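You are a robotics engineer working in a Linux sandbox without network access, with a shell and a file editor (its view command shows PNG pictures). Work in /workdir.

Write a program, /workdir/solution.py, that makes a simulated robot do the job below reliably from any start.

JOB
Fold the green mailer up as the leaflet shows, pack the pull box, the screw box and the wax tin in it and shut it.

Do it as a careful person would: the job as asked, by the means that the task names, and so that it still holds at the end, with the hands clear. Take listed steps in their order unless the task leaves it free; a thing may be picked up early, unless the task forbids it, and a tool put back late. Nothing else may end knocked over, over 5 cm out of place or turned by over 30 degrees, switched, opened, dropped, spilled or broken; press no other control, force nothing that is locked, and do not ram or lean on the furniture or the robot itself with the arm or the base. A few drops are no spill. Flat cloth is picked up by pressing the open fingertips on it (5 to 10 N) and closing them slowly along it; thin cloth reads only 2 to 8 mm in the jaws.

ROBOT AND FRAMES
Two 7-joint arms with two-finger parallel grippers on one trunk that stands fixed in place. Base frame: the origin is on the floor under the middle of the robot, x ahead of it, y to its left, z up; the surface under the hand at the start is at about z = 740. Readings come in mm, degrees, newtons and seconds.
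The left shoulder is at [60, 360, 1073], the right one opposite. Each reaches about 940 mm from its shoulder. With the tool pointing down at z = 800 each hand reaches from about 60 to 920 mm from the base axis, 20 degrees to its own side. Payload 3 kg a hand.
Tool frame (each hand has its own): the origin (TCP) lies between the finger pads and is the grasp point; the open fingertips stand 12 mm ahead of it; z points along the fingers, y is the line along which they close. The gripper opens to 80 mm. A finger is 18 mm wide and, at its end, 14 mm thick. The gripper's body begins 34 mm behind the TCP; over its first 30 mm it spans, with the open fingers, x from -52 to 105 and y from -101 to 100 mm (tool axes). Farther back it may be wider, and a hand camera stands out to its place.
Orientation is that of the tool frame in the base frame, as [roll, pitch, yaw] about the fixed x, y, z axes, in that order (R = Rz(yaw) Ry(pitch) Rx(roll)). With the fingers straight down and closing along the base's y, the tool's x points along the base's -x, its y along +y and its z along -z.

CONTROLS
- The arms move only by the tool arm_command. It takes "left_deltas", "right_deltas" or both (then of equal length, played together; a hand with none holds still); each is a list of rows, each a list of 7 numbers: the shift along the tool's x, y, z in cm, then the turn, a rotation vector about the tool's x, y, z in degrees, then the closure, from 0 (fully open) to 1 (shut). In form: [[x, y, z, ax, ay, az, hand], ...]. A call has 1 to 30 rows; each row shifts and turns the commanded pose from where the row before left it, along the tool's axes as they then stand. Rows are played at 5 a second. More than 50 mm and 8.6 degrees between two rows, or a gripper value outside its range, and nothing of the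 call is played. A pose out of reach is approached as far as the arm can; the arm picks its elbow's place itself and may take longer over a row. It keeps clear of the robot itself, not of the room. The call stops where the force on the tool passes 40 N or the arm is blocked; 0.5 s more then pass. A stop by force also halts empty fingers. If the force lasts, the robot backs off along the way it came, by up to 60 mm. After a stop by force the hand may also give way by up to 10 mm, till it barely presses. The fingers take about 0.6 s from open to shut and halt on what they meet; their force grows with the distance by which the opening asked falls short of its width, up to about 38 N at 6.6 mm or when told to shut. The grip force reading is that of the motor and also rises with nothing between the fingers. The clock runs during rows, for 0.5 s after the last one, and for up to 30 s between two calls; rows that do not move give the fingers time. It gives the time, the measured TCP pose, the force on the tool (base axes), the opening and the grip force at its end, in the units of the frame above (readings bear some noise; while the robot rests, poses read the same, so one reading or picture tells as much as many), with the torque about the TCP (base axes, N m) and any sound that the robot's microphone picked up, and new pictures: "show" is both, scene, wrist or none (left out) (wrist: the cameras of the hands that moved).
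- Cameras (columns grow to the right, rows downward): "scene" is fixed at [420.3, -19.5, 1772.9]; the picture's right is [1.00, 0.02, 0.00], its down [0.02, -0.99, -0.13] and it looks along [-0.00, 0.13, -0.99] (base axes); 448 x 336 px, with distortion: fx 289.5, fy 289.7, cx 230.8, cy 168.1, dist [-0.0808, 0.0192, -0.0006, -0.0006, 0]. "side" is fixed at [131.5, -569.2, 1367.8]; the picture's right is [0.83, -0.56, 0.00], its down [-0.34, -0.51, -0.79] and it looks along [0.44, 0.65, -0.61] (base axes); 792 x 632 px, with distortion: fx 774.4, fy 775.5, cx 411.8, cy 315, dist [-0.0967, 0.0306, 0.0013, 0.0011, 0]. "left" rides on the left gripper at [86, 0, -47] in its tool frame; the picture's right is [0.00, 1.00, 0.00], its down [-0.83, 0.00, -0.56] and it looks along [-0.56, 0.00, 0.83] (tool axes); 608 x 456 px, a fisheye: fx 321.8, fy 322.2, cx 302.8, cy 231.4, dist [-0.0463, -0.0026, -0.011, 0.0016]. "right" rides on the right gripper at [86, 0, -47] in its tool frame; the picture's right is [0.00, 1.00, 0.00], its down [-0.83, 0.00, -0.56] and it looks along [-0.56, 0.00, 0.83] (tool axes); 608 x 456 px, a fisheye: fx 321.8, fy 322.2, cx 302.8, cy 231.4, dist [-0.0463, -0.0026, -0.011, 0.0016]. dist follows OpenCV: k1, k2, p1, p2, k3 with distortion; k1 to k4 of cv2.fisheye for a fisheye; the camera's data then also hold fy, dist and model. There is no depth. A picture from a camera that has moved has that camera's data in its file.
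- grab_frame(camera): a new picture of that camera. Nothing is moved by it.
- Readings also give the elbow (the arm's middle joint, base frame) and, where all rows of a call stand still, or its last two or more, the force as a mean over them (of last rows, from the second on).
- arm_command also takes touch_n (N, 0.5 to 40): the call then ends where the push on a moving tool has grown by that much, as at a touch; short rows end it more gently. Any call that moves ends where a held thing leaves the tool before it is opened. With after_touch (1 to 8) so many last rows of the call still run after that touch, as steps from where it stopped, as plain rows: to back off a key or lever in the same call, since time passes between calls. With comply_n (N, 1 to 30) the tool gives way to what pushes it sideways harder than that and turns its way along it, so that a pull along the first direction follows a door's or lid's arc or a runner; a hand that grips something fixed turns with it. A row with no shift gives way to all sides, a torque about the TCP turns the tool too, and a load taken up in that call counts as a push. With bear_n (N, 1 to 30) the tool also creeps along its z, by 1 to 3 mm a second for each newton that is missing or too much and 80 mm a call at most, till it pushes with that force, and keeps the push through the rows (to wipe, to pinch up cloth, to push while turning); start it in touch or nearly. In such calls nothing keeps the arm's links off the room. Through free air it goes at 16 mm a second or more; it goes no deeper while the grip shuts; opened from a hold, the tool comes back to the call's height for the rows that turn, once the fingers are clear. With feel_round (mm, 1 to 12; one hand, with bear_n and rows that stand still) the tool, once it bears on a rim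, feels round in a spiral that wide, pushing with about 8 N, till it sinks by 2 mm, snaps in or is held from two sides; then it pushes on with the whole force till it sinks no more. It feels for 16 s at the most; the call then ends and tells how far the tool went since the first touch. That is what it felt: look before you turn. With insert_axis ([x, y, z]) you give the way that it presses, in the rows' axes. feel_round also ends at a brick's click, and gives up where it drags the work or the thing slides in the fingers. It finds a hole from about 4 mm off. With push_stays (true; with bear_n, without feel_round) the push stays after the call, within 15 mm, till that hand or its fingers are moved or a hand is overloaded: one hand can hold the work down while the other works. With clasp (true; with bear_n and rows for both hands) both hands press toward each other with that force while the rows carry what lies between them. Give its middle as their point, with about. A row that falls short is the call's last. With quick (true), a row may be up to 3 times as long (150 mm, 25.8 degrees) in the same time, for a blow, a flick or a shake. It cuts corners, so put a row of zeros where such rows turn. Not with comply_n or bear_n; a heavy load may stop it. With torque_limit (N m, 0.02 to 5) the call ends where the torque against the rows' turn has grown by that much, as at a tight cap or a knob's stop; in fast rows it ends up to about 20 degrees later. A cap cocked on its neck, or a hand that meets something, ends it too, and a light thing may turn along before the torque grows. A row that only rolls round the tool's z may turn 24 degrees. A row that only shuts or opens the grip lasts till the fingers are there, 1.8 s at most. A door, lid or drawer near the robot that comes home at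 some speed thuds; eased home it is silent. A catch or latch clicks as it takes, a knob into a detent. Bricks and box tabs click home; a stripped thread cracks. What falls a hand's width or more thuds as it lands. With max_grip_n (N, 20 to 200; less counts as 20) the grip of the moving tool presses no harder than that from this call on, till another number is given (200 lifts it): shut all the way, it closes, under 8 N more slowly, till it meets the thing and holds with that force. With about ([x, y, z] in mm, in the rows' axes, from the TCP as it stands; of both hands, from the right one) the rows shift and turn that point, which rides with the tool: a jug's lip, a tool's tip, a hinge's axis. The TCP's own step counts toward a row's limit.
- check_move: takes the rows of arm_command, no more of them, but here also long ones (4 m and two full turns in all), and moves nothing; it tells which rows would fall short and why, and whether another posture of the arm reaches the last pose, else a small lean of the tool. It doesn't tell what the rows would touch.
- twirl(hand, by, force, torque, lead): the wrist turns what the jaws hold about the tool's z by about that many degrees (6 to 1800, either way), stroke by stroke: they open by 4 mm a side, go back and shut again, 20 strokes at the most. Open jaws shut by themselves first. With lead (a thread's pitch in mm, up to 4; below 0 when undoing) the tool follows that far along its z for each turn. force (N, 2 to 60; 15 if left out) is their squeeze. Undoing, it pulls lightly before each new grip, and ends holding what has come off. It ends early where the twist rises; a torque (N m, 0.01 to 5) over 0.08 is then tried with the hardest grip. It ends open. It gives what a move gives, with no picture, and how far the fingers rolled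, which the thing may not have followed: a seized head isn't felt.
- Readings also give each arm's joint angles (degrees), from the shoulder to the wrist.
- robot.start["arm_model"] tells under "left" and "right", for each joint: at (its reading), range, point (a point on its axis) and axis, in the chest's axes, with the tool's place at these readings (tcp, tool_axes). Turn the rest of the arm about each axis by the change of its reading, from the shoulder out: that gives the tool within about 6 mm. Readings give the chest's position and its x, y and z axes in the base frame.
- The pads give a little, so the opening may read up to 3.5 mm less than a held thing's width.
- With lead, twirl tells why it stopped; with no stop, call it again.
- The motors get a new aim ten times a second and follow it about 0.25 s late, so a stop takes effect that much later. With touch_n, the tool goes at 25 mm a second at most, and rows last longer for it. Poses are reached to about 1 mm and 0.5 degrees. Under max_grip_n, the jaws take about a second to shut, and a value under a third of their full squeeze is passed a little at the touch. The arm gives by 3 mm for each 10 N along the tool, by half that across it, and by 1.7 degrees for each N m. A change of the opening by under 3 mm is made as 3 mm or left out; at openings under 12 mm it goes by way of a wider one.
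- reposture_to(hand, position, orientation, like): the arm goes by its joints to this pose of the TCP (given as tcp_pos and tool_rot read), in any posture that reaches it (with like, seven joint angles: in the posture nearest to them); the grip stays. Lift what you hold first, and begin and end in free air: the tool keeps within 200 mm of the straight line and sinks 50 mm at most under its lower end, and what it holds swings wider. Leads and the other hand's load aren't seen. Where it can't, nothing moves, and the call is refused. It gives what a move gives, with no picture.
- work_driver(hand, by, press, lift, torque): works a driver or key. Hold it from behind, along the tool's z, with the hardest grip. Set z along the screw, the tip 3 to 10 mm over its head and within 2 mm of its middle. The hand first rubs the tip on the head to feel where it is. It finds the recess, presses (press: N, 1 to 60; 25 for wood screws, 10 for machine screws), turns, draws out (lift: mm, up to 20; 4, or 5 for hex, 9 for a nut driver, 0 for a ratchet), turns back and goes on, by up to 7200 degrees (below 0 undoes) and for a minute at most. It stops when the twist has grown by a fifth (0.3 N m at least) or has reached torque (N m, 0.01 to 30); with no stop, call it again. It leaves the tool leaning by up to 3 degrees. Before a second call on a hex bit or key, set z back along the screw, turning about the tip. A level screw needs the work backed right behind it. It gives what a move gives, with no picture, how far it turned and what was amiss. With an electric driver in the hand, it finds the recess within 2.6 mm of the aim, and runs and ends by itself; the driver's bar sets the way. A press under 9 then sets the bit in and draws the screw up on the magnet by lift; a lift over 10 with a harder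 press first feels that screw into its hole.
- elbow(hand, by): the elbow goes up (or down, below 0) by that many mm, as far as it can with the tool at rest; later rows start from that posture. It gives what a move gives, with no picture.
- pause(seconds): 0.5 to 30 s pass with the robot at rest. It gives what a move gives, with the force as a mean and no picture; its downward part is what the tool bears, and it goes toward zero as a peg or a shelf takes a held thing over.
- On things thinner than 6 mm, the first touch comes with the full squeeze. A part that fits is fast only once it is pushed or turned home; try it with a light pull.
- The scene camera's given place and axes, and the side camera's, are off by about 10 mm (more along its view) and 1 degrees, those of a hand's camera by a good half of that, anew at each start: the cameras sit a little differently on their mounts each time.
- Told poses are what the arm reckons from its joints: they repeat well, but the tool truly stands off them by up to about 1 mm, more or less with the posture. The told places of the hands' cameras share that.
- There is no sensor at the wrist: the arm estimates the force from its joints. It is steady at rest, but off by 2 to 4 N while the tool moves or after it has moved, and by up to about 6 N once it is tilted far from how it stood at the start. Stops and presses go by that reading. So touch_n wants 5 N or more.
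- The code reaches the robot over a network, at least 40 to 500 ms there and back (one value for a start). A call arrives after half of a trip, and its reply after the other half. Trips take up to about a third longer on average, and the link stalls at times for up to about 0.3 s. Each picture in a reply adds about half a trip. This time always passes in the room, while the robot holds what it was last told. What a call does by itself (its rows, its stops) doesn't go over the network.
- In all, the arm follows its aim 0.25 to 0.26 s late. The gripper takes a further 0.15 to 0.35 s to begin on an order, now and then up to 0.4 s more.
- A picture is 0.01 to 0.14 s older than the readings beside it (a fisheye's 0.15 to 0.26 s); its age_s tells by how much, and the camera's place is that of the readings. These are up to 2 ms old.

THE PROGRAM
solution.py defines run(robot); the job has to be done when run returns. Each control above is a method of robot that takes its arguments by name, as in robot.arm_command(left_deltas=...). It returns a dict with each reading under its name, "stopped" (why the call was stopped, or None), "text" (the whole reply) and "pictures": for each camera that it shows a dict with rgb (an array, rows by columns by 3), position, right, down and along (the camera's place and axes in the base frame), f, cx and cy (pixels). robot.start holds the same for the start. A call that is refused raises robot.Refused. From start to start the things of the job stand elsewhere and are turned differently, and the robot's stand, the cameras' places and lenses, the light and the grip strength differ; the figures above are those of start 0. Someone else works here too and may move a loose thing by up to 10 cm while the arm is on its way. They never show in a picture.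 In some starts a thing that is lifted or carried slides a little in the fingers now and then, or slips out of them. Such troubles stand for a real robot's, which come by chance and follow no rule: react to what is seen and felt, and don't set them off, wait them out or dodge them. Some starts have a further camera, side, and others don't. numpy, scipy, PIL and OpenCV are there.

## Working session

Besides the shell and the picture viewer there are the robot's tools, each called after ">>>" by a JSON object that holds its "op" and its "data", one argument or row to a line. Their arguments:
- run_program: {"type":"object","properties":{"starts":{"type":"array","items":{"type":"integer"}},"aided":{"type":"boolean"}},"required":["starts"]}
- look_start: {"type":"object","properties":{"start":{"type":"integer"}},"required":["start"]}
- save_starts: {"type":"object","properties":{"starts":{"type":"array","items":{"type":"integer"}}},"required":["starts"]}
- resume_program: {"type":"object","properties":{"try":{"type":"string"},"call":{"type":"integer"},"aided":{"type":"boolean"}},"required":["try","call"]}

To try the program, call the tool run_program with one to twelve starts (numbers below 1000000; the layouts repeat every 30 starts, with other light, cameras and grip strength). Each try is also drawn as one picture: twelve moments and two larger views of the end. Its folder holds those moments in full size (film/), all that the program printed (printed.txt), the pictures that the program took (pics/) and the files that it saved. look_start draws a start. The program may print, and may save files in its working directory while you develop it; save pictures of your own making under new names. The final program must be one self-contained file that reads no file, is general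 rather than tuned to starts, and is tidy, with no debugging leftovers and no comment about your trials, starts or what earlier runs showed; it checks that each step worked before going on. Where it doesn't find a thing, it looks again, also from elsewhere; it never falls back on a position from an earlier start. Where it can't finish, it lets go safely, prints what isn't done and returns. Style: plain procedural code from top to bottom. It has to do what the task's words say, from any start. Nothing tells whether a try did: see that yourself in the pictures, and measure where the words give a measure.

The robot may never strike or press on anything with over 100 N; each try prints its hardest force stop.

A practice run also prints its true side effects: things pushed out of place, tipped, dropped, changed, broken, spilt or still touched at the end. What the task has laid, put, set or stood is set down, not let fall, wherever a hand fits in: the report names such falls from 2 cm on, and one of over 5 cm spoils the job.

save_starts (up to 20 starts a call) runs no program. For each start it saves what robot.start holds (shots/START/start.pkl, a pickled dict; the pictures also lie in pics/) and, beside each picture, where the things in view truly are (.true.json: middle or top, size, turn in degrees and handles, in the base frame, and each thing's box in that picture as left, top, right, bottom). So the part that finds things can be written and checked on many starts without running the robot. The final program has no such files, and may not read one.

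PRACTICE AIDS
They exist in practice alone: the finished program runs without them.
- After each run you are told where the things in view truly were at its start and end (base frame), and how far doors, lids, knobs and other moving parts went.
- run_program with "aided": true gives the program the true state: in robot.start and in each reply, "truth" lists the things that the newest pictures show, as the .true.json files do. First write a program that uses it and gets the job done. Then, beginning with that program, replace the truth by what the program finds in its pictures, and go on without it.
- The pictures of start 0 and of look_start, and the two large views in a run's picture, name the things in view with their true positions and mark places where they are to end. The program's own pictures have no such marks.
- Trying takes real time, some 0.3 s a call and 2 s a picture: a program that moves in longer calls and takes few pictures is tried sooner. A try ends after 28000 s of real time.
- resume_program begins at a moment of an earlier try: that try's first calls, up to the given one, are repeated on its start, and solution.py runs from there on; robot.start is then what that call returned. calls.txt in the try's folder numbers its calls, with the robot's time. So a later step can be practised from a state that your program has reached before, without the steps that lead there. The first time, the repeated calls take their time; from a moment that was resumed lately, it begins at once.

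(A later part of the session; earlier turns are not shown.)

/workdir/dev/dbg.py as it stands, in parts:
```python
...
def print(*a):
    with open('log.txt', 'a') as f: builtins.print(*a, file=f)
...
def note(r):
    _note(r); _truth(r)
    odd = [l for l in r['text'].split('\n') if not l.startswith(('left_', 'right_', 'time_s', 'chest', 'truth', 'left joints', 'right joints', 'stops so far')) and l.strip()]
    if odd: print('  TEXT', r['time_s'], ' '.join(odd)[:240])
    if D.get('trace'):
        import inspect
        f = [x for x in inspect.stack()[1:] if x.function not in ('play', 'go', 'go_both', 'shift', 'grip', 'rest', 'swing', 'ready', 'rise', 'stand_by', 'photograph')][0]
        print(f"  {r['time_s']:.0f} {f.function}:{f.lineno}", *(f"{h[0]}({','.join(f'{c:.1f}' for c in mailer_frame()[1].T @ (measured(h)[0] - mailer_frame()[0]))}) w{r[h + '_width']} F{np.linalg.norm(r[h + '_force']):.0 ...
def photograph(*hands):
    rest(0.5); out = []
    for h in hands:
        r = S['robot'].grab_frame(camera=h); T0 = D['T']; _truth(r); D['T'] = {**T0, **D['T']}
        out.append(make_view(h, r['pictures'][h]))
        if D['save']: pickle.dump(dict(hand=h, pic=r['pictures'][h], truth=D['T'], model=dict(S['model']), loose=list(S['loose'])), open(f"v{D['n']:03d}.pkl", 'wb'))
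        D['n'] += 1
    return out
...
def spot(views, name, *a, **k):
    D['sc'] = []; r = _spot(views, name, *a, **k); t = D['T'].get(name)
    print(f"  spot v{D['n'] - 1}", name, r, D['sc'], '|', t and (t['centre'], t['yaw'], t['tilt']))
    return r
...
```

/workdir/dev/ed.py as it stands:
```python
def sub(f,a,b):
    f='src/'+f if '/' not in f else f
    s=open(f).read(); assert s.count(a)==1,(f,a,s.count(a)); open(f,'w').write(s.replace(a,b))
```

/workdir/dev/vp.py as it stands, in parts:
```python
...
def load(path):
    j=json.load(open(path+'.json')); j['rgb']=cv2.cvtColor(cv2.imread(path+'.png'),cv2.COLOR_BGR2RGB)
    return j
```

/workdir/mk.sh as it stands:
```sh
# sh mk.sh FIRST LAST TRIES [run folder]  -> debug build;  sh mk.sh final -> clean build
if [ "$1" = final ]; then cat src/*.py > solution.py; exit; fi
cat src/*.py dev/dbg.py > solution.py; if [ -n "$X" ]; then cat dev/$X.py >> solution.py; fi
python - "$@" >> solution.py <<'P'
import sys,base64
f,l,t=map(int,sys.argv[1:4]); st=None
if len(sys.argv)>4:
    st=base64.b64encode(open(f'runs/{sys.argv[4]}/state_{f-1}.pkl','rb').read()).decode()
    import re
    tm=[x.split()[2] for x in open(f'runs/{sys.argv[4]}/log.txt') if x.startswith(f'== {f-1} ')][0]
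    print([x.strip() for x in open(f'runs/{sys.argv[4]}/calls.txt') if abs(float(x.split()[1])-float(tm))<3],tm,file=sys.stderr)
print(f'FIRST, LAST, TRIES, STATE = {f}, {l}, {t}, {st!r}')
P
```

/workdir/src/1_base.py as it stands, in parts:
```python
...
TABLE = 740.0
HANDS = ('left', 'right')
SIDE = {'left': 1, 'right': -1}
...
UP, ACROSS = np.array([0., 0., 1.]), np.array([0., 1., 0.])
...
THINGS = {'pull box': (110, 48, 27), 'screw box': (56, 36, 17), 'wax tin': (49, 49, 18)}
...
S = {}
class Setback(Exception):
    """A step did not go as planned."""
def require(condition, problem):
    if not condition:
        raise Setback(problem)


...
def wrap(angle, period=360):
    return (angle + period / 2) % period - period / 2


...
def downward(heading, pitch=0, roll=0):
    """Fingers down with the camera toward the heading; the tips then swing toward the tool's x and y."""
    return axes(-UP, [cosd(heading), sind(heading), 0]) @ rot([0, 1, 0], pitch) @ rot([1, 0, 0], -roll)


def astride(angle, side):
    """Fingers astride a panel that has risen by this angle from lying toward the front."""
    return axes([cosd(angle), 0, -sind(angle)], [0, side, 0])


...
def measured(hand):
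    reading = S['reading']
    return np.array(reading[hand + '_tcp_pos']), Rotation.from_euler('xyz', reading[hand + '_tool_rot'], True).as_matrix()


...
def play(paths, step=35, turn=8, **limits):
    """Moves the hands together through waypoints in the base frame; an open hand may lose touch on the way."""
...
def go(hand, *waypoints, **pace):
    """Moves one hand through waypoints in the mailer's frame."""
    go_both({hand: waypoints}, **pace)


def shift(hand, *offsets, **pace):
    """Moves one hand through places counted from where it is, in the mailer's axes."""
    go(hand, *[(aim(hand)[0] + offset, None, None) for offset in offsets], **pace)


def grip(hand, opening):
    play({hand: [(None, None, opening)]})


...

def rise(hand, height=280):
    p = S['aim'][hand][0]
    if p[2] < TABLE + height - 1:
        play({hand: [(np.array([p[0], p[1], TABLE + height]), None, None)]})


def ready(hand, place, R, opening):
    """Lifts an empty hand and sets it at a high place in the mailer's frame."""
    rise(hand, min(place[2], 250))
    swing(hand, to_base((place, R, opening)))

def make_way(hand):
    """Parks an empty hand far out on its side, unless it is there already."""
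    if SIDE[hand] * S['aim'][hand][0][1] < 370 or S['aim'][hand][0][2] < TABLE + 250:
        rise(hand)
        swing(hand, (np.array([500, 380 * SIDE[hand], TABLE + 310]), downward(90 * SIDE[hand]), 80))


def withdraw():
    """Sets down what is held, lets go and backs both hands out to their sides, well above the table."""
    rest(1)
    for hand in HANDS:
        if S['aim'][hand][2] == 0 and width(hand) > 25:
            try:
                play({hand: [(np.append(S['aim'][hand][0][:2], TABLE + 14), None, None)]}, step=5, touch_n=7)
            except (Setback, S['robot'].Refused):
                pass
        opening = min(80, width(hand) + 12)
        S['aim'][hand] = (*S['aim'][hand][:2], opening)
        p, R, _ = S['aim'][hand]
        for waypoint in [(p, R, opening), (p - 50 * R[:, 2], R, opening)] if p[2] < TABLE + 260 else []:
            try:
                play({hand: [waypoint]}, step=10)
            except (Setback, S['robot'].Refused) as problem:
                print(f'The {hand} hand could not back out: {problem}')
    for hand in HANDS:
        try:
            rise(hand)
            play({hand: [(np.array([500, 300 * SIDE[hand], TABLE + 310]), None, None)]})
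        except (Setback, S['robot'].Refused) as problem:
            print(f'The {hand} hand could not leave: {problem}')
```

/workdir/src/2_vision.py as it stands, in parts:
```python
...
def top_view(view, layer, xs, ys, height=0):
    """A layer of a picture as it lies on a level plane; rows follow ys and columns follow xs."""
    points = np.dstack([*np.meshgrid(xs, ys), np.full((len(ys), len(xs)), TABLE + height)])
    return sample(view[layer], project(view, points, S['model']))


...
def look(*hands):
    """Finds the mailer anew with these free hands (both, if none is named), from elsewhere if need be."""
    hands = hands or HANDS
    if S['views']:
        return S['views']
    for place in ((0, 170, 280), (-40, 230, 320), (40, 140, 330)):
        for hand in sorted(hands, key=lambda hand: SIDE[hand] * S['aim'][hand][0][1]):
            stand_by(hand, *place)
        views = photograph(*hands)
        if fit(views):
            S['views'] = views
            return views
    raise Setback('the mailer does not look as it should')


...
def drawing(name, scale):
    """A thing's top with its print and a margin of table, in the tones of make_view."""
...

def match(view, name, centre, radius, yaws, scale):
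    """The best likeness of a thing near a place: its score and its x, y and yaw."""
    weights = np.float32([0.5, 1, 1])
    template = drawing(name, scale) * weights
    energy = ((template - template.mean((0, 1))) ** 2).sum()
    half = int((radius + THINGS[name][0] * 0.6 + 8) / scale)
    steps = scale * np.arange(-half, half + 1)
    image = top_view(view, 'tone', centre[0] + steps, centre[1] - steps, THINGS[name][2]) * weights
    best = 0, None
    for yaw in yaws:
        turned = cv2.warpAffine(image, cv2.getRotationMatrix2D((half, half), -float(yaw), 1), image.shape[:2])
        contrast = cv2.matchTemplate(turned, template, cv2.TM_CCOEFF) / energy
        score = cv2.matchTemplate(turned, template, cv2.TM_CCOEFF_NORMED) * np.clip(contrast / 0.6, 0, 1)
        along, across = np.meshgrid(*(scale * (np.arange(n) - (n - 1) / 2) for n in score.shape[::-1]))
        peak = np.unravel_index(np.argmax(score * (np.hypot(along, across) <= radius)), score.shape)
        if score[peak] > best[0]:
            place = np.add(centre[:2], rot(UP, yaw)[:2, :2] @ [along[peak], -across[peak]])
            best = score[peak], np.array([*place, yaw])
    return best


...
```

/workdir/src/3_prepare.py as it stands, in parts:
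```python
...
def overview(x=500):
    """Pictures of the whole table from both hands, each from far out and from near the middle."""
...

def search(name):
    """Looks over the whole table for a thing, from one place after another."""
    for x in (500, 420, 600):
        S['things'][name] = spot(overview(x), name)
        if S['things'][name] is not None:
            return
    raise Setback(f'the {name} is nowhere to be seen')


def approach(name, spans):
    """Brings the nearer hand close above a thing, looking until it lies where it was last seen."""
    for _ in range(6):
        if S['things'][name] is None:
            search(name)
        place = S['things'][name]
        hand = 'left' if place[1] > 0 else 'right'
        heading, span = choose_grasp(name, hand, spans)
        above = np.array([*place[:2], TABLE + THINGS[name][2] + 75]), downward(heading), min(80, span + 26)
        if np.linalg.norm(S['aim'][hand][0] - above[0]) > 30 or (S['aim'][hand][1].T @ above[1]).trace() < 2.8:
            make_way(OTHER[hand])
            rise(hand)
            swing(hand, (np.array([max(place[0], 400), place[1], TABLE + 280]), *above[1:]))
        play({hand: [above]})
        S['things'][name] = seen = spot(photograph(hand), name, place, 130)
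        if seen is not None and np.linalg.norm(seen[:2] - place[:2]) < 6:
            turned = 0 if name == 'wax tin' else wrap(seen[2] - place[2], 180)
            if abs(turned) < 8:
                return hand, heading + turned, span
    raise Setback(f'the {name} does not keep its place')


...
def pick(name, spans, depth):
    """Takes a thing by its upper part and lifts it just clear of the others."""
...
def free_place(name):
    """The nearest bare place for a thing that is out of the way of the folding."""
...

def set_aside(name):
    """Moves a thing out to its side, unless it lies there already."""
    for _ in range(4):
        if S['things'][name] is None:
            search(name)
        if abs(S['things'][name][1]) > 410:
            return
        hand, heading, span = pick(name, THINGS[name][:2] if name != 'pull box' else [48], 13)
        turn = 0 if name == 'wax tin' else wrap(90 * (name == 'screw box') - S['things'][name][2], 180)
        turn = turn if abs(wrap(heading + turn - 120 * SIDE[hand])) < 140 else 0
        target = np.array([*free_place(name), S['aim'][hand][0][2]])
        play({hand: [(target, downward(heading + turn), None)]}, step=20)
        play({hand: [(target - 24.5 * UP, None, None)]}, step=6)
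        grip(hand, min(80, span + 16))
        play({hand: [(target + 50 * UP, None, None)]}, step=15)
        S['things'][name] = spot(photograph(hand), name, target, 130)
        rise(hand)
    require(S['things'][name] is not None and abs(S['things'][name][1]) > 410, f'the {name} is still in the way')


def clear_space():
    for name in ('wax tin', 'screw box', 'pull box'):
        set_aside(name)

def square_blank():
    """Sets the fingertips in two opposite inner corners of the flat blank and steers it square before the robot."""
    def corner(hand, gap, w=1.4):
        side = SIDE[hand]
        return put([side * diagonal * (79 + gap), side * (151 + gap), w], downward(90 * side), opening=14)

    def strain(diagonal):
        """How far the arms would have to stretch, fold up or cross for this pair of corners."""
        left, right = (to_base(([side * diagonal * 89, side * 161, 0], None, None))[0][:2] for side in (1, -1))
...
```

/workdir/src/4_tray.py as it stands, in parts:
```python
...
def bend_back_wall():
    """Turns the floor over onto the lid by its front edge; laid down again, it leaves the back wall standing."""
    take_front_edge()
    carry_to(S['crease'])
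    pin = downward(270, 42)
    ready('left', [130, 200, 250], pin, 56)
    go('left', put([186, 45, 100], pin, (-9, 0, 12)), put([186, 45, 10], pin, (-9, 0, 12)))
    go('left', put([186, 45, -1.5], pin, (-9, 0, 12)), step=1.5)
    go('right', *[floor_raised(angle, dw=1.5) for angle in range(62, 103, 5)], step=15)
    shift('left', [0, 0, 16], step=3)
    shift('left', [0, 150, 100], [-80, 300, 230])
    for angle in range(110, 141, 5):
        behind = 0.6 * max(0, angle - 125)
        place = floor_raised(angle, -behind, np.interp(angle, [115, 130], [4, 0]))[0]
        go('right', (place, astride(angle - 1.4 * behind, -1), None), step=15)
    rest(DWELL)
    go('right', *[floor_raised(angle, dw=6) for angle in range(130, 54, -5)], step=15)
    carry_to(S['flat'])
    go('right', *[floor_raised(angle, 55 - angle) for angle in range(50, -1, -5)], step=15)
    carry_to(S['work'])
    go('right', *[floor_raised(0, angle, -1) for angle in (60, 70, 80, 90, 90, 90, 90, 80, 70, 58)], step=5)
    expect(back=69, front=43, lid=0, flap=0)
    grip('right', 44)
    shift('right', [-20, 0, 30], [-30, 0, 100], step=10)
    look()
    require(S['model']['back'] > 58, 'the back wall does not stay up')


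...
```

```bash
tail -9 /tmp/bash_jobs.1000/555d40e8f9de/stdout; cd /workdir; sed -n 1,80p dev/lg.sh
```

```text
pull box close true [(0.05, 96.5, '062_start25', 21), (0.46, 57.1, '059_start22', 37), (0.47, 58.0, '059_start1', 35), (0.48, 58.0, '059_start7', 44), (0.62, 1.4, '064_start25', 43)] err max 96.5 mean 0.99
  far true [0.56, 0.76, 0.77, 0.77, 0.78, 0.81, 0.81, 0.82, 0.83, 0.83, 0.85, 0.85, 0.85, 0.86]
  false [(0.48, 58.0, '059_start7', 44), (0.47, 58.8, '059_start22', 41), (0.47, 58.0, '059_start1', 35), (0.46, 57.1, '059_start22', 37), (0.45, 566.6, '061_start26', 18)]
screw box close true [(0.49, 1.1, '059_start22', 41), (0.57, 1.4, '059_start1', 43), (0.83, 0.1, '062_start9', 43), (0.84, 0.9, '059_start1', 41), (0.84, 1.0, '060_start15', 10)] err max 3.2 mean 1.18
  far true [0.36, 0.37, 0.37, 0.47, 0.54, 0.62, 0.63, 0.67, 0.68, 0.7, 0.71, 0.72, 0.73, 0.74]
  false [(0.58, 11.2, '061_start14', 10), (0.48, 10.2, '061_start14', 9), (0.37, 104.3, '060_start15', 3), (0.37, 16.7, '062_start21', 2), (0.36, 103.7, '061_start15', 3)]
wax tin close true [(0.92, 0.0, '060_start15', 8), (0.92, 1.0, '059_start7', 9), (0.92, 1.4, '061_start15', 8), (0.93, 0.0, '059_start15', 8), (0.93, 1.0, '059_start7', 8)] err max 2.0 mean 0.94
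  far true [0.29, 0.32, 0.47, 0.48, 0.54, 0.54, 0.62, 0.73, 0.75, 0.76, 0.8, 0.83, 0.83, 0.84]
  false [(0.66, 8.0, '059_start7', 2), (0.5, 548.7, '064_start13', 12), (0.39, 370.2, '062_start9', 10), (0.36, 319.7, '061_start5', 10), (0.35, 477.2, '062_start23', 2)]
# sh dev/lg.sh RUN FROMSTEP [pattern]
awk -v s="$2" 'BEGIN{p=(s==0)} p; $1=="==" && $2==s-1 {p=1}' runs/$1*/log.txt | grep -E "${3:-.}" | sed 's/ L\?R\?[FB]E=\(89\|90\)//g; s/ [LR]OW=\(89\|90\)//g; s/ front=\(89\|90\)//; s/ [LR]WT=\(89\|9[01]\)//g; s/ [LR]IW=\(8[89]\|90\)//g' | cut -c1-210
```

```bash
cd /workdir; python - <<'E'
import pickle,numpy as np,cv2
ims=[]
for r,i in [('059_start1',35),('059_start7',44),('064_start25',43),('059_start22',41),('059_start1',43),('061_start14',10)]:
    v=pickle.load(open(f'runs/{r}/v{i:03d}.pkl','rb')); ims.append(cv2.resize(v['pic']['rgb'][...,::-1],None,fx=.65,fy=.65))
cv2.imwrite('view/a.png',np.vstack([np.hstack(ims[:3]),np.hstack(ims[3:])]))
E
```

```text
(no output)
```

View /workdir/view/a.png

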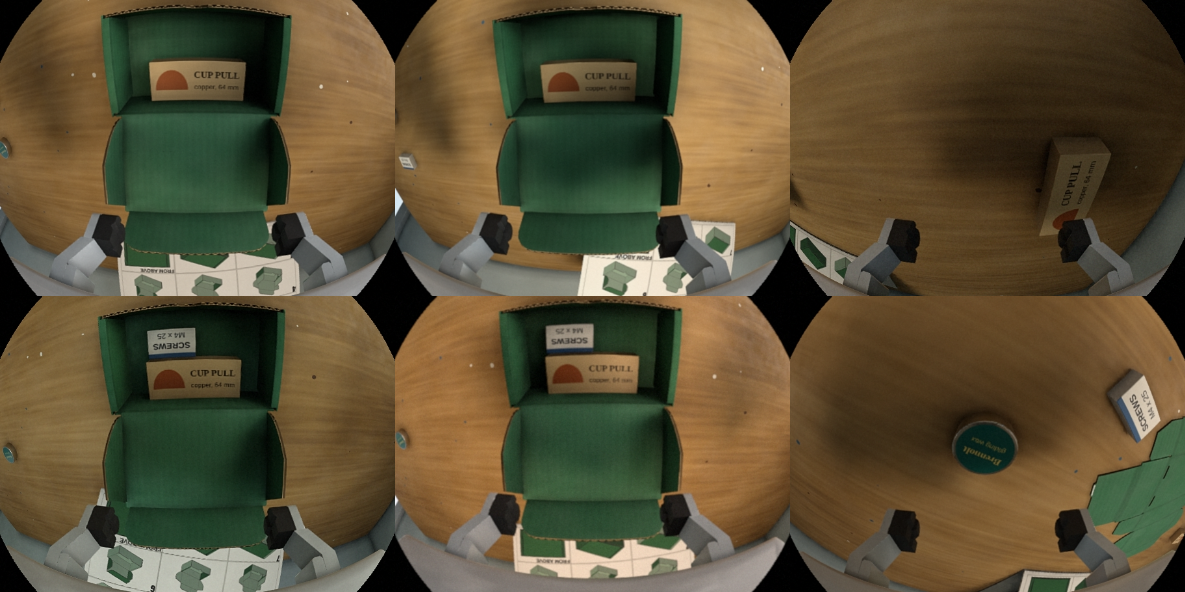

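```bash
cd /workdir; cat > /tmp/e1.py <<'E'
import sys; sys.path.insert(0,'dev')
from ed import sub
sub('2_vision.py', '''def match(view, name, centre, radius, yaws, scale):
    """The best likeness of a thing near a place: its score and its x, y and yaw."""
    weights = np.float32([0.5, 1, 1])
    template = drawing(name, scale) * weights
''', '''def without_shadows(tone, scale):
    """Keeps the tints but only the fine detail of the brightness."""
    light = tone[..., 0] - cv2.GaussianBlur(tone[..., 0], (0, 0), 8 / scale, borderType=cv2.BORDER_REPLICATE)
    return np.dstack([light / 2, tone[..., 1:]])


def match(view, name, centre, radius, yaws, scale):
    """The best likeness of a thing near a place: its score and its x, y and yaw."""
    template = without_shadows(drawing(name, scale), scale)
''')
sub('2_vision.py', "image = top_view(view, 'tone', centre[0] + steps, centre[1] - steps, THINGS[name][2]) * weights", "image = without_shadows(top_view(view, 'tone', centre[0] + steps, centre[1] - steps, THINGS[name][2]), scale)")
E
python /tmp/e1.py
python - <<'E'
s=open('/workdir/dev/dbg.py').read()
s=s.replace("""    if odd: print('  TEXT', r['time_s'], ' '.join(odd)[:240])""","""    if odd: print('  TEXT', r['time_s'], ' '.join(odd)[:340], *((r['left_joint angles'], r['right_joint angles'], r['left_tcp_pos'], r['right_tcp_pos'], r['right_tool_rot']) if 'reach' in r['text'] else ()))""")
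open('/workdir/dev/dbg.py','w').write(s)
E
python - <<'E'
import pickle,glob
p=sorted(glob.glob('/workdir/shots/*/start.pkl'))[0]; d=pickle.load(open(p,'rb')); print([k for k in d]); print([j['range'] for j in d['arm_model']['right']['joints']] if 'joints' in d['arm_model']['right'] else d['arm_model']['right'])
E
sh mk.sh 0 3 1
```

```text
['stopped', 'text', 'time_s', 'left_tcp_pos', 'left_tool_rot', 'left_force', 'left_torque', 'left_width', 'left_grip_force', 'left_joint angles', 'left_elbow', 'right_tcp_pos', 'right_tool_rot', 'right_force', 'right_torque', 'right_width', 'right_grip_force', 'right_joint angles', 'right_elbow', 'chest position', 'chest axes', 'pictures', 'arm_model']
{'at': [7.75, 7.71, 4.73, 112.84, -0.74, 59.55, 12.82], 'range': [[-164.0, 164.0], [-99.0, 99.0], [-164.0, 164.0], [6.0, 174.0], [-164.0, 164.0], [-33.0, 179.0], [-209.0, 119.0]], 'point': [[60.0, -360.0, 0.0], [60.0, -360.0, 0.0], [102.0, -354.3, 313.1], [181.8, -336.6, 302.1], [545.5, -255.0, 178.1], [545.5, -255.0, 178.1], [631.2, -235.5, 71.0]], 'axis': [[0.0, 0.0, 1.0], [-0.1348, 0.9909, 0.0], [0.1329, 0.0181, 0.991], [-0.2153, 0.9765, 0.0111], [0.84, 0.1909, -0.5079], [-0.2217, 0.9751, -0.0001], [-0.0012, -0.0003, -1.0]], 'slides': [False, False, False, False, False, False, False], 'tcp': [631.0, -235.6, -29.0], 'tool_axes': [[-1.0, 0.0002, 0.0012], [0.0002, 1.0, -0.0003], [-0.0012, -0.0003, -1.0]]}
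```

>>> {"op": "run_program", "data": {
  "starts": [47],
  "aided": true
}}

```text
start 47: the program ran to its end; ended at 73 s after 43 calls; force stops 0; side effects: none; picture: runs/066_start47/film.png
truly, at the start (base frame, mm): green mailer middle [420.0, 69.0, 741.0], turned -115.0 degrees; pull box middle [446.0, 342.0, 753.0], turned 125.0 degrees; green mailer inside top [424.0, 67.0, 743.0], turned -115.0 degrees; screw box middle [388.0, -276.0, 748.0], turned -113.0 degrees; wax tin middle [549.0, -277.0, 749.0], turned -59.0 degrees; green mailer left back ear middle [545.0, 137.0, 741.0], turned to 0.0 degrees (shut 90.0, open 0.0); green mailer left wall top middle [486.0, 210.0, 741.0], turned to 0.0 degrees (shut 90.0, open 0.0); green mailer left inner wall middle [500.0, 239.0, 741.0], turned to 0.0 degrees (shut 90.0, open 0.0); green mailer left outer wall middle [472.0, 180.0, 741.0], turned to -0.0 degrees (shut 90.0, open 0.0); green mailer left lid wing middle [619.0, 90.0, 741.0], turned to 0.0 degrees (shut 90.0, open 0.0); green mailer left front ear middle [392.0, 209.0, 741.0], turned to -0.0 degrees (shut 90.0, open 0.0); green mailer back wall middle [498.0, 32.0, 741.0], turned to -0.0 degrees (shut 90.0, open 0.0); green mailer lid middle [575.0, -3.0, 741.0], turned to -0.0 degrees (shut 90.0, open 0.0); green mailer front wall middle [342.0, 105.0, 741.0], turned to 0.0 degrees (shut 90.0, open 0.0); green mailer tuck flap middle [648.0, -37.0, 741.0], turned to -0.0 degrees (shut 90.0, open 0.0); green mailer right lid wing middle [531.0, -97.0, 741.0], turned to 0.0 degrees (shut 90.0, open 0.0)
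truly, at the end (base frame, mm): green mailer middle [420.0, 69.0, 741.0], turned -115.0 degrees; pull box middle [446.0, 342.0, 753.0], turned 125.0 degrees; green mailer inside top [424.0, 67.0, 743.0], turned -115.0 degrees; screw box middle [388.0, -276.0, 748.0], turned -113.0 degrees; wax tin middle [541.0, -396.0, 749.0], turned -52.0 degrees; green mailer right lid wing middle [531.0, -97.0, 741.0], turned to 0.0 degrees (shut 90.0, open 0.0); green mailer left inner wall middle [500.0, 239.0, 741.0], turned to 0.0 degrees (shut 90.0, open 0.0); green mailer left wall top middle [486.0, 210.0, 741.0], turned to 0.0 degrees (shut 90.0, open 0.0); green mailer right back ear middle [448.0, -71.0, 741.0], turned to 0.0 degrees (shut 90.0, open 0.0); green mailer left front ear middle [392.0, 209.0, 741.0], turned to -0.0 degrees (shut 90.0, open 0.0); green mailer left outer wall middle [472.0, 180.0, 741.0], turned to -0.0 degrees (shut 90.0, open 0.0); green mailer right inner wall middle [340.0, -102.0, 741.0], turned to 0.0 degrees (shut 90.0, open 0.0); green mailer left back ear middle [545.0, 137.0, 741.0], turned to 0.0 degrees (shut 90.0, open 0.0); green mailer right wall top middle [354.0, -72.0, 741.0], turned to 0.0 degrees (shut 90.0, open 0.0); green mailer tuck flap middle [648.0, -37.0, 741.0], turned to -0.0 degrees (shut 90.0, open 0.0); green mailer right outer wall middle [368.0, -43.0, 741.0], turned to -0.0 degrees (shut 90.0, open 0.0)
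truly, parts that move: green mailer left back ear turns from 90 (shut) to 0 (open) degrees: 0 at the start, 0 to 0 on the way, 0 at the end; green mailer left wall top turns from 90 (shut) to 0 (open) degrees: 0 at the start, 0 to 0 on the way, 0 at the end; green mailer left inner wall turns from 90 (shut) to 0 (open) degrees: 0 at the start, 0 to 0 on the way, 0 at the end; green mailer left outer wall turns from 90 (shut) to 0 (open) degrees: -0 at the start, -0 to -0 on the way, -0 at the end; green mailer left lid wing turns from 90 (shut) to 0 (open) degrees: 0 at the start, 0 to 0 on the way, 0 at the end; green mailer left front ear turns from 90 (shut) to 0 (open) degrees: -0 at the start, -0 to -0 on the way, -0 at the end; green mailer back wall turns from 90 (shut) to 0 (open) degrees: -0 at the start, -0 to -0 on the way, -0 at the end; green mailer lid turns from 90 (shut) to 0 (open) degrees: -0 at the start, -0 to -0 on the way, -0 at the end
Could not clear the space round it: stopped in row 9 (right hand): the held thing left the tool; the commanded pose is now the measured one
```

```bash
cd /workdir; sh mk.sh 0 3 2
```

```text
(no output)
```

>>> {"op": "run_program", "data": {
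  "starts": [47],
  "aided": true
}}

```text
start 47: the program ran to its end; ended at 376 s after 200 calls; force stops 0; side effects: none; picture: runs/067_start47/film.png
truly, at the start (base frame, mm): green mailer middle [420.0, 69.0, 741.0], turned -115.0 degrees; pull box middle [446.0, 342.0, 753.0], turned 125.0 degrees; green mailer inside top [424.0, 67.0, 743.0], turned -115.0 degrees; screw box middle [388.0, -276.0, 748.0], turned -113.0 degrees; wax tin middle [549.0, -277.0, 749.0], turned -59.0 degrees; green mailer left back ear middle [545.0, 137.0, 741.0], turned to 0.0 degrees (shut 90.0, open 0.0); green mailer left wall top middle [486.0, 210.0, 741.0], turned to 0.0 degrees (shut 90.0, open 0.0); green mailer left inner wall middle [500.0, 239.0, 741.0], turned to 0.0 degrees (shut 90.0, open 0.0); green mailer left outer wall middle [472.0, 180.0, 741.0], turned to -0.0 degrees (shut 90.0, open 0.0); green mailer left lid wing middle [619.0, 90.0, 741.0], turned to 0.0 degrees (shut 90.0, open 0.0); green mailer left front ear middle [392.0, 209.0, 741.0], turned to -0.0 degrees (shut 90.0, open 0.0); green mailer back wall middle [498.0, 32.0, 741.0], turned to -0.0 degrees (shut 90.0, open 0.0); green mailer lid middle [575.0, -3.0, 741.0], turned to -0.0 degrees (shut 90.0, open 0.0); green mailer front wall middle [342.0, 105.0, 741.0], turned to 0.0 degrees (shut 90.0, open 0.0); green mailer tuck flap middle [648.0, -37.0, 741.0], turned to -0.0 degrees (shut 90.0, open 0.0); green mailer right lid wing middle [531.0, -97.0, 741.0], turned to 0.0 degrees (shut 90.0, open 0.0)
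truly, at the end (base frame, mm): green mailer middle [398.0, -63.0, 797.0], turned -103.0 degrees; pull box middle [442.0, 440.0, 753.0], turned 180.0 degrees; green mailer inside top [400.0, -64.0, 794.0], turned -103.0 degrees; screw box middle [440.0, -480.0, 748.0], turned -90.0 degrees; wax tin middle [539.0, -440.0, 749.0], turned -59.0 degrees; green mailer right front ear middle [380.0, -177.0, 877.0], turned to 0.0 degrees (shut 90.0, open 0.0); green mailer right inner wall middle [356.0, -247.0, 798.0], turned to -0.0 degrees (shut 90.0, open 0.0); green mailer right wall top middle [363.0, -215.0, 798.0], turned to -0.0 degrees (shut 90.0, open 0.0); green mailer front wall middle [406.0, -65.0, 877.0], turned to 43.1 degrees (shut 90.0, open 0.0); green mailer right outer wall middle [370.0, -183.0, 797.0], turned to 0.4 degrees (shut 90.0, open 0.0); green mailer left front ear middle [431.0, 47.0, 876.0], turned to 0.2 degrees (shut 90.0, open 0.0); green mailer left inner wall middle [440.0, 120.0, 797.0], turned to -0.0 degrees (shut 90.0, open 0.0); green mailer right lid wing middle [494.0, -192.0, 742.0], turned to 0.3 degrees (shut 90.0, open 0.0); green mailer left wall top middle [433.0, 88.0, 797.0], turned to -0.0 degrees (shut 90.0, open 0.0); green mailer right back ear middle [407.0, -183.0, 742.0], turned to 0.0 degrees (shut 90.0, open 0.0); green mailer left outer wall middle [425.0, 56.0, 797.0], turned to 0.0 degrees (shut 90.0, open 0.0)
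truly, parts that move: green mailer left back ear turns from 90 (shut) to 0 (open) degrees: 0 at the start, -0.1 to 0.3 on the way, 0.1 at the end; green mailer left wall top turns from 90 (shut) to 0 (open) degrees: 0 at the start, 0 to 0 on the way, -0 at the end; green mailer left inner wall turns from 90 (shut) to 0 (open) degrees: 0 at the start, 0 to 0 on the way, -0 at the end; green mailer left outer wall turns from 90 (shut) to 0 (open) degrees: -0 at the start, -1 to 2.3 on the way, 0 at the end; green mailer left lid wing turns from 90 (shut) to 0 (open) degrees: 0 at the start, 0 to 0.2 on the way, 0 at the end; green mailer left front ear turns from 90 (shut) to 0 (open) degrees: -0 at the start, -0 to 0.2 on the way, 0.2 at the end; green mailer back wall turns from 90 (shut) to 0 (open) degrees: -0 at the start, -0 to 138.2 on the way, 81.6 at the end; green mailer lid turns from 90 (shut) to 0 (open) degrees: -0 at the start, -0 to 8.5 on the way, 0.1 at the end
Could not raise the back wall: out of reach
Could not raise the back wall: the mailer does not look as it should
```

```bash
cd /workdir; grep work runs/067_start47/log.txt; sh dev/lg.sh 067 3 | sed -n '22,70p' | cut -c1-200; grep TEXT runs/067_start47/log.txt | tail -5; for r in runs/06[0-4]*; do echo $r $(grep -h "'work'" $r/log.txt | sed 's/np.[a-z0-9]*(//g; s/)//g'); done
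```

```text
{'work': np.int64(430), 'flat': np.int64(405), 'crease': np.int64(375), 'stand': np.int64(700)}
  233 bend_back_wall:858 l(186.4,46.3,17.7) w55.7 F15 r(-37.2,-62.1,135.9) w2.6 F4 (409,-2,791,0,t46) front=8 back=38 lid=8
  236 bend_back_wall:859 l(186.6,46.2,17.7) w55.7 F14 r(91.8,-61.6,167.9) w2.6 F9 (451,-2,798,0,t94) front=8 back=94
  237 bend_back_wall:860 l(186.2,46.6,29.5) w55.7 F3 r(92.2,-61.7,167.8) w2.6 F9 (451,-2,798,0,t94) front=8 back=94
  241 bend_back_wall:861 r(92.5,-61.5,167.7) w2.6 F10 (452,-2,798,0,t94) front=8 back=94
  242 bend_back_wall:865 r(114.2,-61.7,164.0) w2.6 F10 (459,-2,797,0,t102) front=8 back=101
  242 bend_back_wall:865 r(128.5,-61.6,159.9) w2.6 F13 (464,-2,796,0,t107) front=8 back=106
  243 bend_back_wall:865 r(143.0,-61.4,154.3) w2.6 F19 (469,-2,794,0,t112) front=8 back=112
  244 bend_back_wall:865 r(151.4,-61.8,138.5) w2.6 F5 (462,-2,788,0,t126) back=125
  245 bend_back_wall:865 r(160.0,-61.5,130.2) w2.6 F5 (464,-2,784,0,t132) front=-4 back=131
  246 bend_back_wall:865 r(168.8,-61.8,122.0) w2.6 F3 (468,-2,781,0,t137) front=-7 back=136
  247 bend_back_wall:865 r(177.6,-61.8,115.9) w2.7 F8 (472,-2,781,0,t143) front=-11 back=138 lid=4 ROW=-2
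  267 bend_back_wall:866 r(177.4,-61.6,115.9) w2.7 F8 (472,-1,781,0,t143) front=-11 back=138 lid=4 ROW=-2
  271 bend_back_wall:867 r(-37.6,-61.8,142.5) w2.4 F5 (398,-1,790,0,t58) front=-2 back=69
  272 carry_to:826 r(-38.0,-61.9,142.8) w2.4 F5 (428,-1,791,0,t57) front=-2 back=69
  275 bend_back_wall:869 r(-86.1,-61.7,44.4) w2.4 F5 (408,-1,742,0,t0) front=53 back=68
  276 carry_to:826 r(-86.5,-62.4,44.1) w2.6 F6 (433,-2,742,0,t0) front=53 back=68
  280 bend_back_wall:871 r(-84.1,-62.4,46.4) w2.6 F8 (434,-2,741,0,t0) front=55 back=70
  283 bend_back_wall:873 r(-83.9,-62.7,46.6) w43.7 F5 (433,-2,741,0,t0) front=42 back=70
  286 bend_back_wall:874 r(-114.0,-61.9,144.3) w43.7 F5 (433,-2,741,0,t0) front=42 back=70
  TEXT 287.1 right hand out of reach, approached as far as the arm can: row 4 (row 4: joint 6, 7 at its end (1 is at the shoulder); short by 9.0 mm and 0.0 degrees) [42.2, -16.7, -53.9, 144.8, 33.4, 5
  287 look:454 r(-113.4,-62.3,241.0) w43.7 F6 (433,-2,741,0,t0) front=42 back=70
Could not raise the back wall: out of reach ['run:1390', 'bend_back_wall:875', 'look:454', 'stand_by:443', 'rise:197', 'play:1371', 'play:138', 'require:32']
  289 withdraw:215 r(-113.4,-62.4,241.0) w43.7 F6 (433,-2,741,0,t0) front=42 back=70
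  290 withdraw:227 r(-113.4,-62.4,241.0) w43.7 F6 (433,-2,741,0,t0) front=42 back=70
  291 withdraw:227 r(-113.4,-62.4,240.9) w43.7 F6 (433,-2,741,0,t0) front=42 back=70
  293 withdraw:227 r(-113.4,-62.4,240.9) w55.7 F5 (433,-2,741,0,t0) front=42 back=70
  TEXT 293.4 right hand out of reach, approached as far as the arm can: row 1 (row 1: joint 6, 7 at its end (1 is at the shoulder); short by 7.0 mm and 0.0 degrees) [37.5, -20.2, -53.2, 141.1, 27.7, 6
  293 withdraw:227 r(-114.8,-63.1,242.8) w55.7 F5 (433,-2,741,0,t0) front=42 back=70
The right hand could not back out: out of reach
  295 withdraw:233 r(-114.9,-63.2,242.7) w55.7 F4 (433,-2,741,0,t0) front=42 back=70
  TEXT 295.4 right hand out of reach, approached as far as the arm can: row 1 (row 1: joint 6, 7 at its end (1 is at the shoulder); short by 15.0 mm and 0.0 degrees) [43.0, -19.5, -47.3, 141.2, 33.0, 
The right hand could not leave: out of reach
  fit v19 q=1.02 (433.7,-1.6,-0.1) back=70 front=41 lid=0 flap=-0 | (433,-2,741,0,t0) 
  318 take_front_edge:835 l(79.6,-16.1,45.1) w79.5 F1 (385,-60,795,-13,t71) front=42 back=70
  322 take_front_edge:836 l(79.1,-15.8,17.8) w79.0 F21 (385,-60,795,-13,t71) back=70
  324 take_front_edge:840 l(79.2,-15.9,17.8) w79.0 F21 r(-190.4,-62.3,100.4) w75.7 F3 (385,-60,795,-13,t71) front=42 back=70
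  330 fork_front_edge:811 l(79.5,-16.1,17.8) w79.0 F19 r(-68.9,-62.0,112.9) w39.7 F7 (398,-63,798,-13,t84) front=43 back=84
  332 fork_front_edge:811 l(79.6,-16.1,17.8) w79.0 F19 r(-43.0,-61.6,142.2) w39.7 F6 (399,-64,798,-13,t85) front=43 back=85
  333 fork_front_edge:812 l(79.6,-16.1,17.8) w79.0 F19 r(-38.0,-62.1,137.0) w39.8 F6 (400,-64,798,-13,t86) front=52 back=86
  334 fork_front_edge:813 l(79.6,-16.1,17.8) w79.0 F19 r(-38.4,-62.1,137.3) w0.0 F6 (400,-64,798,-13,t86) front=48 back=86
  336 take_front_edge:842 l(78.6,-15.9,30.2) w79.5 F1 r(-38.0,-62.2,137.2) w0.0 F6 (401,-64,798,-13,t87) front=48 back=86
  339 take_front_edge:843 l(78.3,214.1,230.1) w79.5 F3 r(-38.0,-62.2,137.1) w0.0 F6 (401,-65,798,-13,t87) front=45 back=87
  340 withdraw:215 l(78.5,213.7,229.7) w79.5 F3 r(-38.0,-62.1,137.0) w0.0 F5 (401,-65,798,-13,t87) front=45 back=87
  341 withdraw:227 l(78.5,213.7,229.7) w79.5 F3 r(-38.0,-62.1,137.0) w0.0 F5 (401,-65,798,-13,t87) front=45 back=87
  343 withdraw:227 r(-38.0,-62.2,137.1) w0.0 F5 (402,-65,798,-13,t87) front=44 back=87
  344 withdraw:227 r(-38.2,-62.1,135.8) w12.0 F5 (404,-65,798,-13,t88) front=44 back=88
  345 withdraw:227 r(-67.0,-62.6,177.1) w12.0 F6 (398,-63,797,-13,t82) front=43 back=82
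  346 withdraw:232 r(-66.8,-62.3,177.0) w12.0 F6 (398,-63,797,-13,t82) front=43 back=82
  347 withdraw:233 r(-66.8,-62.4,177.0) w12.0 F5 (398,-63,797,-13,t82) front=43 back=82
  TEXT 287.1 right hand out of reach, approached as far as the arm can: row 4 (row 4: joint 6, 7 at its end (1 is at the shoulder); short by 9.0 mm and 0.0 degrees) [42.2, -16.7, -53.9, 144.8, 33.4, 58.0, 59.2] [147.4, 40.8, -101.1, 136.1, -150.3, -33.1, 118.9] [481.3, 346.1, 999.3] [316.6, -62.3, 981.0] [-148.1, 0.2, -90.0]
  TEXT 293.4 right hand out of reach, approached as far as the arm can: row 1 (row 1: joint 6, 7 at its end (1 is at the shoulder); short by 7.0 mm and 0.0 degrees) [37.5, -20.2, -53.2, 141.1, 27.7, 64.3, 62.4] [148.6, 41.0, -102.0, 136.7, -150.4, -32.6, 118.6] [481.1, 379.4, 1036.3] [315.2, -63.1, 982.8] [-147.6, 0.3, -89.5]
  TEXT 295.4 right hand out of reach, approached as far as the arm can: row 1 (row 1: joint 6, 7 at its end (1 is at the shoulder); short by 15.0 mm and 0.0 degrees) [43.0, -19.5, -47.3, 141.2, 33.0, 58.9, 68.6] [149.3, 40.6, -103.2, 136.8, -150.5, -32.9, 118.3] [500.5, 300.0, 1049.5] [315.6, -64.1, 986.6] [-147.8, 0.8, -89.5]
runs/060_start10 {'work': 450, 'flat': 450, 'crease': 420, 'stand': 755}
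runs/060_start15 {'work': 450, 'flat': 440, 'crease': 410, 'stand': 735}
runs/060_start19 {'work': 450, 'flat': 435, 'crease': 405, 'stand': 730}
runs/060_start26 {'work': 450, 'flat': 425, 'crease': 395, 'stand': 720}
runs/060_start28 {'work': 450, 'flat': 450, 'crease': 420, 'stand': 815}
runs/060_start3 {'work': 450, 'flat': 425, 'crease': 395, 'stand': 720}
runs/061_start14 {'work': 450, 'flat': 450, 'crease': 420, 'stand': 925}
runs/061_start15 {'work': 450, 'flat': 440, 'crease': 410, 'stand': 735}
runs/061_start22 {'work': 450, 'flat': 440, 'crease': 410, 'stand': 735}
runs/061_start26 {'work': 450, 'flat': 430, 'crease': 400, 'stand': 725}
runs/061_start3 {'work': 450, 'flat': 425, 'crease': 395, 'stand': 720}
runs/061_start5 {'work': 450, 'flat': 450, 'crease': 420, 'stand': 890}
runs/062_start14 {'work': 495, 'flat': 495, 'crease': 420, 'stand': 925}
runs/062_start21 {'work': 450, 'flat': 450, 'crease': 420, 'stand': 840}
runs/062_start22 {'work': 450, 'flat': 440, 'crease': 410, 'stand': 735}
runs/062_start23 {'work': 445, 'flat': 420, 'crease': 390, 'stand': 715}
runs/062_start25 {'work': 450, 'flat': 440, 'crease': 410, 'stand': 735}
runs/062_start5 {'work': 500, 'flat': 500, 'crease': 420, 'stand': 890}
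runs/062_start8 {'work': 450, 'flat': 445, 'crease': 415, 'stand': 740}
runs/062_start9 {'work': 450, 'flat': 430, 'crease': 400, 'stand': 725}
runs/063_start5
runs/064_start11 {'work': 450, 'flat': 450, 'crease': 420, 'stand': 780}
runs/064_start12 {'work': 450, 'flat': 435, 'crease': 405, 'stand': 730}
runs/064_start13 {'work': 450, 'flat': 450, 'crease': 420, 'stand': 790}
runs/064_start14 {'work': 490, 'flat': 450, 'crease': 420, 'stand': 925}
runs/064_start25 {'work': 450, 'flat': 440, 'crease': 410, 'stand': 735}
runs/064_start5 {'work': 495, 'flat': 450, 'crease': 420, 'stand': 890}grep: runs/063_start5/log.txt: No such file or directory
```

```bash
cd /workdir; cat > /tmp/e1.py <<'E'
import sys; sys.path.insert(0,'dev')
from ed import sub
# --- reach
sub('1_base.py', '''def rise(hand, height=280):
    p = S['aim'][hand][0]
    if p[2] < TABLE + height - 1:
        play({hand: [(np.array([p[0], p[1], TABLE + height]), None, None)]})
''', '''def rise(hand, height=280):
    """Lifts a hand straight up; if a joint's end holds it a little short, that is high enough."""
    p = S['aim'][hand][0]
    if p[2] < TABLE + height - 1:
        try:
            play({hand: [(np.array([p[0], p[1], TABLE + height]), None, None)]})
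        except Setback as problem:
            require(not S['reading']['stopped'] and measured(hand)[0][2] > TABLE + 190, problem)
''')
sub('1_base.py', '''        try:
            rise(hand)
            play({hand: [(np.array([500, 300 * SIDE[hand], TABLE + 310]), None, None)]})
        except''', '''        try:
            make_way(hand)
        except''')
sub('1_base.py', '''    for hand in HANDS:
        try:
            make_way(hand)''', '''    for hand in outer_first(HANDS):
        try:
            make_way(hand)''')
sub('1_base.py', '''def make_way(hand):''', '''def outer_first(hands):
    """The order in which hands go out to their sides: one that reaches across comes first."""
    return sorted(hands, key=lambda hand: SIDE[hand] * S['aim'][hand][0][1])


def make_way(hand):''')
sub('2_vision.py', "for hand in sorted(hands, key=lambda hand: SIDE[hand] * S['aim'][hand][0][1]):", "for hand in outer_first(hands):")
sub('4_tray.py', """    shift('right', [-20, 0, 30], [-30, 0, 100], step=10)
    look()
""", """    shift('right', [-20, 0, 30], [-25, 0, 70], step=10)
    go('right', ([-90, -90, 190], astride(90, -1), None))
    look()
""")
E
python /tmp/e1.py; grep -n "outer_first" src/*.py
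```

```text
src/1_base.py:210:def outer_first(hands):
src/1_base.py:239:    for hand in outer_first(HANDS):
src/2_vision.py:216:        for hand in outer_first(hands):
```

```bash
cd /workdir; sed -i 's/outer_first/inner_first/' src/*.py; cat > /tmp/e1.py <<'E'
import sys; sys.path.insert(0,'dev')
from ed import sub
# --- look from another height when the close view fails
sub('3_prepare.py', """    for _ in range(6):
        if S['things'][name] is None:
            search(name)
        place = S['things'][name]
        hand = 'left' if place[1] > 0 else 'right'
""", """    for height in (75, 75, 100, 100, 130, 130):
        place = locate(name)
        hand = 'left' if place[1] > S['model']['y'] else 'right'
""")
sub('3_prepare.py', "TABLE + THINGS[name][2] + 75]), downward(heading)", "TABLE + THINGS[name][2] + height]), downward(heading)")
sub('3_prepare.py', '''def search(name):
    """Looks over the whole table for a thing, from one place after another."""
    for x in (500, 420, 600):
        S['things'][name] = spot(overview(x), name)
        if S['things'][name] is not None:
            return
    raise Setback(f'the {name} is nowhere to be seen')
''', '''def locate(name):
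    """Where a thing was last seen; for a lost one the whole table is searched, from one place after another."""
    for x in (500, 420, 600):
        if S['things'][name] is None:
            S['things'][name] = spot(overview(x), name)
    require(S['things'][name] is not None, f'the {name} is nowhere to be seen')
    return S['things'][name]
''')
s=open('src/3_prepare.py').read()
a=s.index('def set_aside'); b=s.index('def square_blank')
s=s[:a]+'''def set_aside(name):
    """Carries a thing to a free place on its side and turns it so that it is easily taken again."""
    hand, heading, span = pick(name, THINGS[name][:2] if name != 'pull box' else [48], 13)
    turn = 0 if name == 'wax tin' else wrap(90 * (name == 'screw box') - S['things'][name][2], 180)
    turn = turn if abs(wrap(heading + turn - 120 * SIDE[hand])) < 140 else 0
    target = np.array([*free_place(name), S['aim'][hand][0][2]])
    play({hand: [(target, downward(heading + turn), None)]}, step=20)
    play({hand: [(target - 24.5 * UP, None, None)]}, step=6)
    grip(hand, min(80, span + 16))
    play({hand: [(target + 50 * UP, None, None)]}, step=15)
    S['things'][name] = spot(photograph(hand), name, target, 130)
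    rise(hand)


def clear_space():
    for name in ('wax tin', 'screw box', 'pull box'):
        if abs(locate(name)[1]) < 410:
            set_aside(name)
        require(abs(locate(name)[1]) >= 410, f'the {name} is still in the way')


'''+s[b:]
open('src/3_prepare.py','w').write(s)
E
python /tmp/e1.py; grep -n "search(" src/*.py; grep -n "pick(" src/*.py
```

```text
src/1_base.py:139:            done = first + int(re.search(r'\d+', stop).group())
src/3_prepare.py:159:def pick(name, spans, depth):
src/3_prepare.py:186:    hand, heading, span = pick(name, THINGS[name][:2] if name != 'pull box' else [48], 13)
src/5_lid.py:119:    hand, _, span = pick(name, THINGS[name][1:2], 13)
src/5_lid.py:130:    hand, _, span = pick(name, [length], 13)
```

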